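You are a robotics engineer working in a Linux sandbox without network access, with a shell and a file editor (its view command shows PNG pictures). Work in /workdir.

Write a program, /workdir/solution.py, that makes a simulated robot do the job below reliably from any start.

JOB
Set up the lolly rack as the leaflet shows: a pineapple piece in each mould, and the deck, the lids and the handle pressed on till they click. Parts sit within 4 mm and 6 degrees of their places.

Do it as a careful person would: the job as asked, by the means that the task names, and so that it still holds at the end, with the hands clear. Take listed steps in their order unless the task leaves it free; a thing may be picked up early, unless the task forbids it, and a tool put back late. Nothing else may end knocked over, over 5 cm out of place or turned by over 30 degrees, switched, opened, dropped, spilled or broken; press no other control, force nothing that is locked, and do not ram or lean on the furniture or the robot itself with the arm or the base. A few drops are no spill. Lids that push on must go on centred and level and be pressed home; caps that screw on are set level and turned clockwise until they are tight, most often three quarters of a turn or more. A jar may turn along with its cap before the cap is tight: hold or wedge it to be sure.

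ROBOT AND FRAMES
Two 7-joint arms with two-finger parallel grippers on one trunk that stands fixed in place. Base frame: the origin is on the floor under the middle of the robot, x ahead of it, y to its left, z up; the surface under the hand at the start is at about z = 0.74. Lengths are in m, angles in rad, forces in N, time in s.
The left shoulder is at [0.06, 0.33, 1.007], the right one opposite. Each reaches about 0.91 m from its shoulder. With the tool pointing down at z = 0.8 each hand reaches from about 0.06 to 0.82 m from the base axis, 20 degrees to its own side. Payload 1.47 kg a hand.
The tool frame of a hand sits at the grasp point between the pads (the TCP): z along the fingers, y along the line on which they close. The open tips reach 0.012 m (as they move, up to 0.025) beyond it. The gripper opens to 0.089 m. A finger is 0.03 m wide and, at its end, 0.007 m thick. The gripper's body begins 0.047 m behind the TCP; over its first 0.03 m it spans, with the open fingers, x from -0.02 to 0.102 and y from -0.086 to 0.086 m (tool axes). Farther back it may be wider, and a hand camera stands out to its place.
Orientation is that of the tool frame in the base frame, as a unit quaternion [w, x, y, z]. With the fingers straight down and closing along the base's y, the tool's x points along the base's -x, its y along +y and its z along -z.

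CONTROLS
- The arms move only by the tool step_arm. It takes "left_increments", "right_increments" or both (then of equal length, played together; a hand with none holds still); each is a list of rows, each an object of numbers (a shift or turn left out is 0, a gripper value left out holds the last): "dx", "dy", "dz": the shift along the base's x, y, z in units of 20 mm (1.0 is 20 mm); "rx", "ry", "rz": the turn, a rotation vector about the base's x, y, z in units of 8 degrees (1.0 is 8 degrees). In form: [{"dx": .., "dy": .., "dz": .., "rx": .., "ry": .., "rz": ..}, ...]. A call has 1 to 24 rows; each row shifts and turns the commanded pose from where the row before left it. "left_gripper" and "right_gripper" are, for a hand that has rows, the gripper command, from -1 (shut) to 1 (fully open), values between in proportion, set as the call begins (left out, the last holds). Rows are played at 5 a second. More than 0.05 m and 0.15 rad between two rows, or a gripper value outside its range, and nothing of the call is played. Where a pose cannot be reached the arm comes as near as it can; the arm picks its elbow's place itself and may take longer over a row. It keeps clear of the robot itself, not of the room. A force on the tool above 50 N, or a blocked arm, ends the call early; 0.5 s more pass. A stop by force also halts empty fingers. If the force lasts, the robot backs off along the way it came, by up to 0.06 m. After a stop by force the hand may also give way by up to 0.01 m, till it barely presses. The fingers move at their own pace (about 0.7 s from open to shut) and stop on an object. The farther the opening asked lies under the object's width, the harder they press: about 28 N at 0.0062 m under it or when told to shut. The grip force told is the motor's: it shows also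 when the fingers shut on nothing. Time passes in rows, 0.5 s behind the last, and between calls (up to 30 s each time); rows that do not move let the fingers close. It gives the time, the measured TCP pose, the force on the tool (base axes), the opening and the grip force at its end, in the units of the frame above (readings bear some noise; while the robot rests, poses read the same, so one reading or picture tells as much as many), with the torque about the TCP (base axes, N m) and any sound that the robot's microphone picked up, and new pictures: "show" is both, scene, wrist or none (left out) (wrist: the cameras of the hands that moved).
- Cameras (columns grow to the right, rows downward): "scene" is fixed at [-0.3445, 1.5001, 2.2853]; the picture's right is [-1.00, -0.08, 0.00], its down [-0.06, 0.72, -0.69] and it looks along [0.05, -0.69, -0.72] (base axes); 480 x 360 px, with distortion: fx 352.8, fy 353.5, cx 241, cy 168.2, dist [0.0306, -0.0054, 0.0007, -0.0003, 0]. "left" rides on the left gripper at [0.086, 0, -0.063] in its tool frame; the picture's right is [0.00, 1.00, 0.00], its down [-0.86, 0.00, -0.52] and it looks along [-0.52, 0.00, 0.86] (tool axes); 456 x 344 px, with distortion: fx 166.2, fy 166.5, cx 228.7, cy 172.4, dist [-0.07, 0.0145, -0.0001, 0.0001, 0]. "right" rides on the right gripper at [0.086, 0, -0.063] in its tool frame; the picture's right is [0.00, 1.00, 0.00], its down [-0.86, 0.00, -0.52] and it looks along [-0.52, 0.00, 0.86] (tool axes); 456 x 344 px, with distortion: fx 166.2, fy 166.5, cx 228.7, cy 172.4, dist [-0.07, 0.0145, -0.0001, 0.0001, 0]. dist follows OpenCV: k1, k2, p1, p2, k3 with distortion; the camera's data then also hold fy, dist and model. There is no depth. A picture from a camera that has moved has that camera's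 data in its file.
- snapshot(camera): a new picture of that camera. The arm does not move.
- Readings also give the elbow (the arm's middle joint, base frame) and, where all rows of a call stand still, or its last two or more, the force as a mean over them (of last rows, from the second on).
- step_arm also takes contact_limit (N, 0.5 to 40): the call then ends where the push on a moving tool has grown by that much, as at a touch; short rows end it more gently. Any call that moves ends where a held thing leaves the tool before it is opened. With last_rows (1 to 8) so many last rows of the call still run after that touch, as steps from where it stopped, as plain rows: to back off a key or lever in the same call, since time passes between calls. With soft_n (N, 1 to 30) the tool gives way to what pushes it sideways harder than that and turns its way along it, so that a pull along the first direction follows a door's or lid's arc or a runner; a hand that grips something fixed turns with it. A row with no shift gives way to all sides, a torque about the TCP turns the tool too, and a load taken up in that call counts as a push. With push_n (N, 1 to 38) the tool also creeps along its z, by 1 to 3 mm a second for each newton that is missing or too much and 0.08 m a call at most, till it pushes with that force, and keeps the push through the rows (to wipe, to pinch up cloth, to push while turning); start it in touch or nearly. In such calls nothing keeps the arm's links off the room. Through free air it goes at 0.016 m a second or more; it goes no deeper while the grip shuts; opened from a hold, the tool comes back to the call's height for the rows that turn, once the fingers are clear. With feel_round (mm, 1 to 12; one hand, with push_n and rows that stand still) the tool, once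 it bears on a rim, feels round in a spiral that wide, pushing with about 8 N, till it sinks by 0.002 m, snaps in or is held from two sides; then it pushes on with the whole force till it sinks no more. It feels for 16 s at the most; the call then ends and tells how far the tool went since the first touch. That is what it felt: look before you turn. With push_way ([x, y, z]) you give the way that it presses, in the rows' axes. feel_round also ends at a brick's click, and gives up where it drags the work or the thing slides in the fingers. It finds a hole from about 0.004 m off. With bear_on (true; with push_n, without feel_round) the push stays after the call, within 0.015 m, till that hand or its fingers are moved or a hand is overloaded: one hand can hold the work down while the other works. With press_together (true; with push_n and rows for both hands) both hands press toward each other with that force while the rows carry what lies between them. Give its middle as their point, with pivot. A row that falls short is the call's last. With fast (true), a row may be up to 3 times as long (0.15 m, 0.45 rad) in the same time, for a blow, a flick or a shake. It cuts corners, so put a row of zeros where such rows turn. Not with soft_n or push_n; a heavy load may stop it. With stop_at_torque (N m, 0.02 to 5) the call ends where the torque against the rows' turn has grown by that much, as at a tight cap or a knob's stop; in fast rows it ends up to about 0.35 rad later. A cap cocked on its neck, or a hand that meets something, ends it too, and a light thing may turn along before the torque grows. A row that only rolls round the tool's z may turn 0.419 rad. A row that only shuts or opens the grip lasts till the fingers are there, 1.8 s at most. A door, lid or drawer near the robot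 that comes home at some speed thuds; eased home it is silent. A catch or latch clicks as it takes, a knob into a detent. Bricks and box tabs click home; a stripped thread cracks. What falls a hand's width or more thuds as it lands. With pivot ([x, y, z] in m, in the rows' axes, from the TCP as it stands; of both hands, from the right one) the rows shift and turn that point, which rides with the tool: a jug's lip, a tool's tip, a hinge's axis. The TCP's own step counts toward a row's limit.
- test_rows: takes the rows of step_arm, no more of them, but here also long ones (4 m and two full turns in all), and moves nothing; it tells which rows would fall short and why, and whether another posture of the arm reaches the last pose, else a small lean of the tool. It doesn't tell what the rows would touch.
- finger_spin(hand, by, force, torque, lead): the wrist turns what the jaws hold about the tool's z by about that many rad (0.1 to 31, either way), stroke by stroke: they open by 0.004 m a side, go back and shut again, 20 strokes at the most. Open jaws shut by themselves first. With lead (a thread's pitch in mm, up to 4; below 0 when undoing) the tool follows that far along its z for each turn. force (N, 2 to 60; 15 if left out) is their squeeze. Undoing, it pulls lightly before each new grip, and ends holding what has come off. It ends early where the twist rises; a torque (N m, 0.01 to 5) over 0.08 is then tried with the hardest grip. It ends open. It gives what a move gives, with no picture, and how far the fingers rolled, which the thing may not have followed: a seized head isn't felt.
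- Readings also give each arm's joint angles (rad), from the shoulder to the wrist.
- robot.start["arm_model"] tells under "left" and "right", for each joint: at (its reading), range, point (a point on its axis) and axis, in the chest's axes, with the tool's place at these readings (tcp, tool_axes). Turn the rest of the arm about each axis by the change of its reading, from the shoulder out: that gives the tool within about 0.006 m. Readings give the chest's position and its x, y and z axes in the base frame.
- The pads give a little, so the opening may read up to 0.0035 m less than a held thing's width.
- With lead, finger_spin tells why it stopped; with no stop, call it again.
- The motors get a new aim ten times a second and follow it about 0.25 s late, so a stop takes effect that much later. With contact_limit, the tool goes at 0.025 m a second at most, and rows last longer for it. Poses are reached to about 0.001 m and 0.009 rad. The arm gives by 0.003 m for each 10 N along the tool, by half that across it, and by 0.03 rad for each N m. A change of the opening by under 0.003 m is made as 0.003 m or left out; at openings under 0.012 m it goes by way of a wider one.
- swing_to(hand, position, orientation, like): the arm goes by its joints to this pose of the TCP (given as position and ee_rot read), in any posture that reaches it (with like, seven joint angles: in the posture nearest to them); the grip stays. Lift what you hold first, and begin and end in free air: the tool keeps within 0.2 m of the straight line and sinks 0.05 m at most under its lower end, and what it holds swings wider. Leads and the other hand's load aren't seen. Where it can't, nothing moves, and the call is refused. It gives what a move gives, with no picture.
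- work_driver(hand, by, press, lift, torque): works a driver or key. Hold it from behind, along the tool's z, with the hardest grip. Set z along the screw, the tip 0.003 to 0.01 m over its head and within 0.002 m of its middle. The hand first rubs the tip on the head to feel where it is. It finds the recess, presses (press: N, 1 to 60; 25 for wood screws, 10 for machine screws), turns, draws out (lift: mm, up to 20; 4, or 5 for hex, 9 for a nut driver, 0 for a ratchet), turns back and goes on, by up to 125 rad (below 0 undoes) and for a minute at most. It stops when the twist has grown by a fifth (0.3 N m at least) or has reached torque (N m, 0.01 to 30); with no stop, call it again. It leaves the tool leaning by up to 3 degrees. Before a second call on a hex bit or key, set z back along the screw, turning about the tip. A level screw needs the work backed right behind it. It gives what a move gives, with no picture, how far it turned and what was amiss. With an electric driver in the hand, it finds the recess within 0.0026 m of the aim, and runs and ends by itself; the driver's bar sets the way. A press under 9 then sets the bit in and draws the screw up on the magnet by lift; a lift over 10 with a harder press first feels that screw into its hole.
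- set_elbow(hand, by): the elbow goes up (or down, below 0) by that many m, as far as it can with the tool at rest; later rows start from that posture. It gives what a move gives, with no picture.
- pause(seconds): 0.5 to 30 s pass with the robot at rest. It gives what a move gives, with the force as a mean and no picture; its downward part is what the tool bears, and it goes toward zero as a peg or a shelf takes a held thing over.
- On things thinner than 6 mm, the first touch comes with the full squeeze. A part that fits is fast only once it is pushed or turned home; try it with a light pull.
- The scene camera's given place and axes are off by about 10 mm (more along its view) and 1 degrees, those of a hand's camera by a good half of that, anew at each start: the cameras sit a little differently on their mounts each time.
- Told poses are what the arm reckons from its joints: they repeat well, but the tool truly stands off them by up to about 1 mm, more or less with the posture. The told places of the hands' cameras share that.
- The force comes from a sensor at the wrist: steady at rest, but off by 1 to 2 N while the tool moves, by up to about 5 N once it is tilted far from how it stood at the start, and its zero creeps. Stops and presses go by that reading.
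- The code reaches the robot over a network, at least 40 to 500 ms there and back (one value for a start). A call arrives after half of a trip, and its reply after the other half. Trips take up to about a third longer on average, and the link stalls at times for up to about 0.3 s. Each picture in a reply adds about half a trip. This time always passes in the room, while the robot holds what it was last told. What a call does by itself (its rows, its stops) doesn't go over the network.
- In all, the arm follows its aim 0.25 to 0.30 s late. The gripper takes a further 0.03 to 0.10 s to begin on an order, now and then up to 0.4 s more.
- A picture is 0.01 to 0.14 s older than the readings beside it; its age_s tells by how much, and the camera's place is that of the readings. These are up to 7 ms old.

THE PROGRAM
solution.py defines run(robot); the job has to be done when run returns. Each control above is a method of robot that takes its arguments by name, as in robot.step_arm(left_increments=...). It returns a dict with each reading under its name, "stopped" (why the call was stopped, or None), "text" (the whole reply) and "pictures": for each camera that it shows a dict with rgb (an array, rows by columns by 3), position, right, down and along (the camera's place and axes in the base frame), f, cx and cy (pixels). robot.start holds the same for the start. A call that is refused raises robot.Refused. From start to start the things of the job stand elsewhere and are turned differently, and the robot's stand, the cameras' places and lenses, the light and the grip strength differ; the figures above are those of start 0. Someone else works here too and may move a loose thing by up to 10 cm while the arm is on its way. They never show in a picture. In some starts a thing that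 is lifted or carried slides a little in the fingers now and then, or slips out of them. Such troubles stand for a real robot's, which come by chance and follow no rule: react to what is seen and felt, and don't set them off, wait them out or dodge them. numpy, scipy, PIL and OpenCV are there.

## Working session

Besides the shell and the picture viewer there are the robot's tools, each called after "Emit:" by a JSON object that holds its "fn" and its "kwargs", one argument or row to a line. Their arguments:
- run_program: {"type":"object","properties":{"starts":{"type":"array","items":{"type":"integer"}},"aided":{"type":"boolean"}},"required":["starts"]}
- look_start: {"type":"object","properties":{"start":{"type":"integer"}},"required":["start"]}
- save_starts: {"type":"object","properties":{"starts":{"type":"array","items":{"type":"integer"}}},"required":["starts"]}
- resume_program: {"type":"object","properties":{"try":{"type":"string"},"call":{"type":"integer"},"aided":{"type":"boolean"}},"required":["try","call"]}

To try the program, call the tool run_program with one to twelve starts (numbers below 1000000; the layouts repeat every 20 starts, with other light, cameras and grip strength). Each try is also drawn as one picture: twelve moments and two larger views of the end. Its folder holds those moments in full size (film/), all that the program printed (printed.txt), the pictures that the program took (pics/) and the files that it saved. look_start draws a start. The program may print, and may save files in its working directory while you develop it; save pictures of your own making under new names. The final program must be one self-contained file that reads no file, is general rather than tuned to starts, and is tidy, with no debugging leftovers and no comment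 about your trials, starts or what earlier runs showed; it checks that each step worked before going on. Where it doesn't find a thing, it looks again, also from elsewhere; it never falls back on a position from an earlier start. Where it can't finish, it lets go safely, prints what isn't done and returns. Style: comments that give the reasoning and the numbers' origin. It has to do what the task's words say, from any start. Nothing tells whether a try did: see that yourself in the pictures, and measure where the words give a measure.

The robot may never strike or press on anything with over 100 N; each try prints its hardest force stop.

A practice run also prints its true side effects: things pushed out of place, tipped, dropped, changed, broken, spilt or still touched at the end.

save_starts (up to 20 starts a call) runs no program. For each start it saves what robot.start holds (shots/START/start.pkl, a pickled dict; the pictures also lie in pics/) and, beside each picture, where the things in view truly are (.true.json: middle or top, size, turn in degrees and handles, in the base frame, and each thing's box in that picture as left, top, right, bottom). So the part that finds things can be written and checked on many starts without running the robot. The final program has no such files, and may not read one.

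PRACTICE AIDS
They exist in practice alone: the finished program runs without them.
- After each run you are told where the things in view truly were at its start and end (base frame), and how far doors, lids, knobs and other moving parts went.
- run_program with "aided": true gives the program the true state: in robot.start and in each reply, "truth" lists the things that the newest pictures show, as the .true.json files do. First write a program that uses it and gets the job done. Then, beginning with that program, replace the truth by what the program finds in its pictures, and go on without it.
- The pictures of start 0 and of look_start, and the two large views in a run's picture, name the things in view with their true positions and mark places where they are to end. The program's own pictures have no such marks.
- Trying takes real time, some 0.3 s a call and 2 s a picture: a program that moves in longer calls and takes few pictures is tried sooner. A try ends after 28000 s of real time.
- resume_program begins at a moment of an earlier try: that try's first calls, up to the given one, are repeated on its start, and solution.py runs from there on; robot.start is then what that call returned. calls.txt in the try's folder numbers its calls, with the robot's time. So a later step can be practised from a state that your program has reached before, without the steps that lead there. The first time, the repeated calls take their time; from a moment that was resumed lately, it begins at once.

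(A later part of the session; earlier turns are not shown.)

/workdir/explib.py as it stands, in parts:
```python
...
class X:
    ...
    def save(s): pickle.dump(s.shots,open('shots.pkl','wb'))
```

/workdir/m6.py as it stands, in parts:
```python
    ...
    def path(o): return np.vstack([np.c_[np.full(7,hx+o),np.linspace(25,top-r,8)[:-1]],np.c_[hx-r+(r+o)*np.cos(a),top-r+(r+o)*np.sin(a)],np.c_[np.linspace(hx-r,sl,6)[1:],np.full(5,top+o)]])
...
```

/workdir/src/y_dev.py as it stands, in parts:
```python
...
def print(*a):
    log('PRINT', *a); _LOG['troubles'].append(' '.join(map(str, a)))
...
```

View /workdir/v/end033.png

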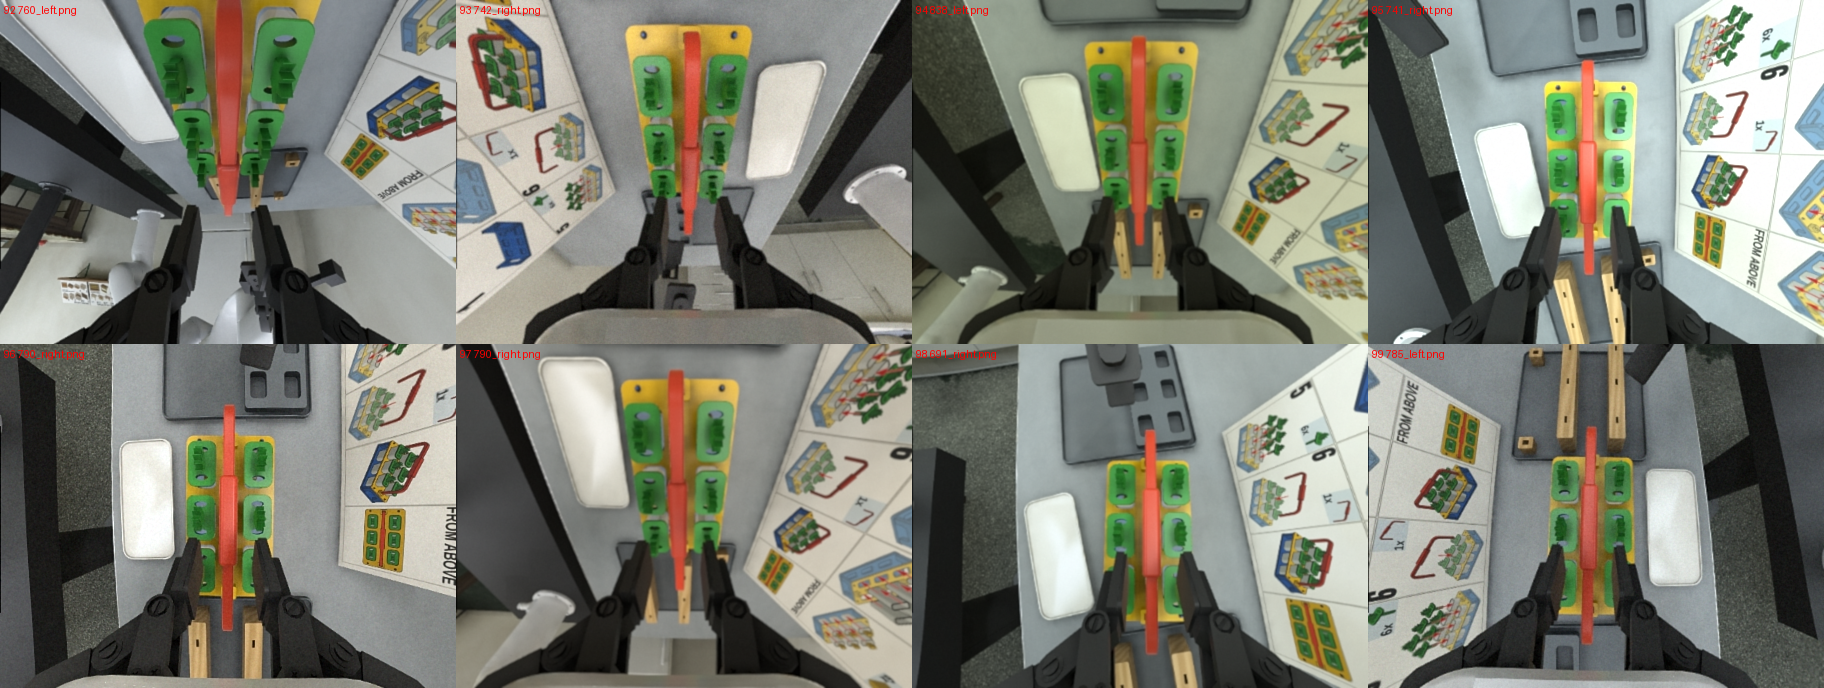

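```bash
cd /workdir && python3 - <<'E'
import glob,os
from PIL import Image,ImageDraw
calls=[l.split() for l in open('runs/032_start85/calls.txt') if l[0].isdigit()]
fs=sorted(glob.glob('runs/032_start85/pics/*.png'),key=lambda f:int(os.path.basename(f).split('_')[0]))
print(len(fs)); 
sel=[f for f in fs if 200<int(os.path.basename(f).split('_')[0])<620 and 'left' in f]
print(len(sel))
step=max(1,len(sel)//24)
sel=sel[::step][:24]
w,h=304,229
M=Image.new('RGB',(w*6,h*4))
for i,f in enumerate(sel):
    im=Image.open(f).convert('RGB').resize((w,h),Image.LANCZOS); ImageDraw.Draw(im).text((4,4),os.path.basename(f),fill=(255,0,0)); M.paste(im,((i%6)*w,(i//6)*h))
M.save('v/s85.png')
E
sed -n '/    def choose/,/    def take(/p' solution.py; sed -n '/    def seek/,/^    def [a-z_]*(/p' solution.py | head -70
```

```text
226
94
    def choose(self, part):
        """Which loose part to take next, and how. Far moulds need a leaning hand, so they go first,
        while the rack has room for it; of the rest, what lies on top goes first."""
        def order(thing):
            return -np.linalg.norm(thing.pose[:3, 3] - self.left.arm.shoulder) if part is MOULD else -thing.pose[2, 3]

        plans = []
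        for planner, good_enough in ((self.plans, PASSING + 3), (self.last_resorts, LAYING + 2.5)):
            for thing in sorted(self.loose(part), key=order):
                if least(plans) > good_enough:
                    plans += planner(thing)
        if not plans:
            self.things = [thing for thing in self.things if thing not in self.loose(part)]
            raise Trouble(f'no {part.name} is to be had')
        return min(plans, key=lambda plan: plan[0])[1]

    def take(self, grasp):
    def seek(self, part, wanted):
        """Look for loose parts of a kind if one has been lost or none is known: where it was last
        seen, where they come, at the rack, and all round these places till one turns up."""
        usual, lost, part.last_seen = self.usual[part], part.last_seen, None
        if lost is None and self.loose(part):
            return
        first, centres, doubtful = lost is usual, [], []
        for centre in (lost, usual, self.base.pose[:3, 3]):
            if centre is not None and all(np.linalg.norm((centre - other)[:2]) > 0.08 for other in centres):
                centres.append(centre)
        rings = [centre + step for centre in centres for step in RING]
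        enough = min(len(self.loose(part)) + 1, wanted)
        if lost is not None and not first and part in (MOULD, PIECE):       # it may have knocked its neighbours about
            self.things = [thing for thing in self.things
                           if thing not in self.loose(part) or np.linalg.norm((thing.pose[:3, 3] - lost)[:2]) > 0.12]
        for k, point in enumerate(centres[:1] + rings[:4] + centres[1:] + rings[4:]):
            if len(self.loose(part)) >= (wanted if first and k < 3 else enough):
                return
            height = TABLE + (0.06 if part is MOULD else 0.02)
            point = np.clip(point, (self.usual[DECK][0] - 0.15, -0.6, height), (0.9, 0.8, height))    # on the table
            try:
                views = self.inspect(self.free_hand(point), point, 4, near={LID: 0.26, MOULD: 0.235}.get(part, 0.21))
                if part in (LID, HANDLE):
                    self.spot_in_holder(views)
                else:
                    self.spot_upright(part, views, point)
                if part is not MOULD:
                    self.spot_tumbled(part, views, point, wanted)
                elif not first and len(self.loose(part)) < wanted:
                    doubtful += self.spot_toppled(views, point, wanted)
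            except SETBACKS as trouble:
                print(f'looking on elsewhere: {trouble}')
        if doubtful and not self.loose(part):
            self.add(part, max(doubtful, key=lambda find: find[0])[1])

    def confirm(self, hand, thing):
```

View /workdir/v/s85.png

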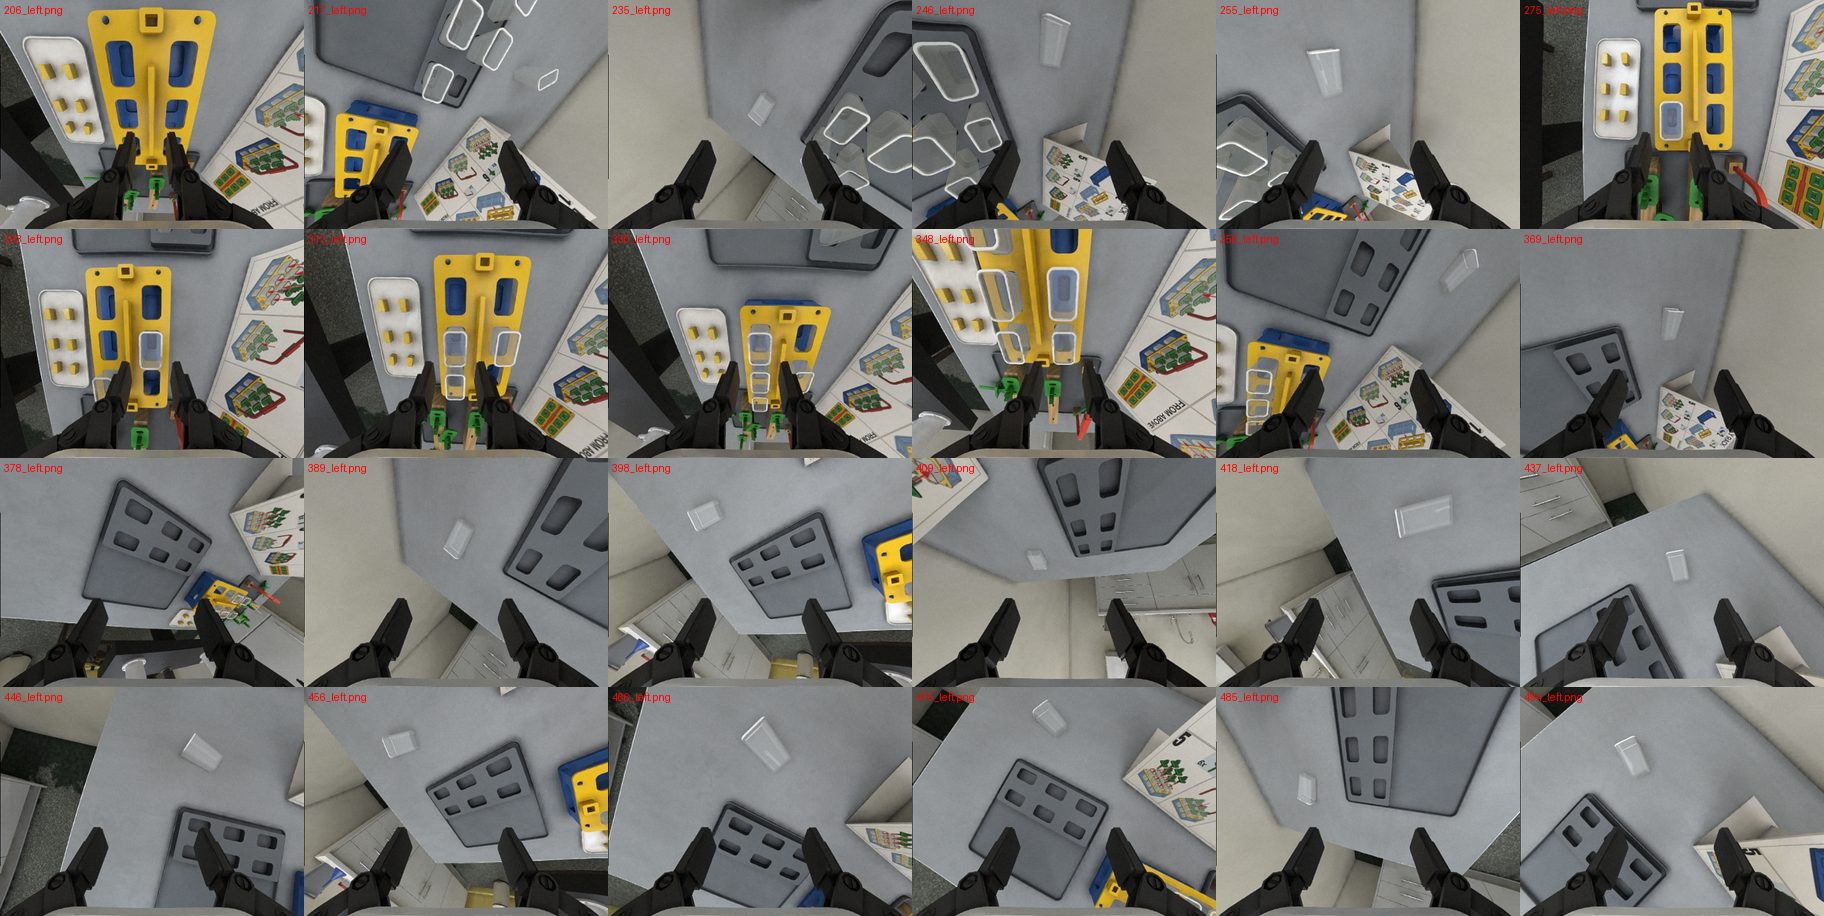

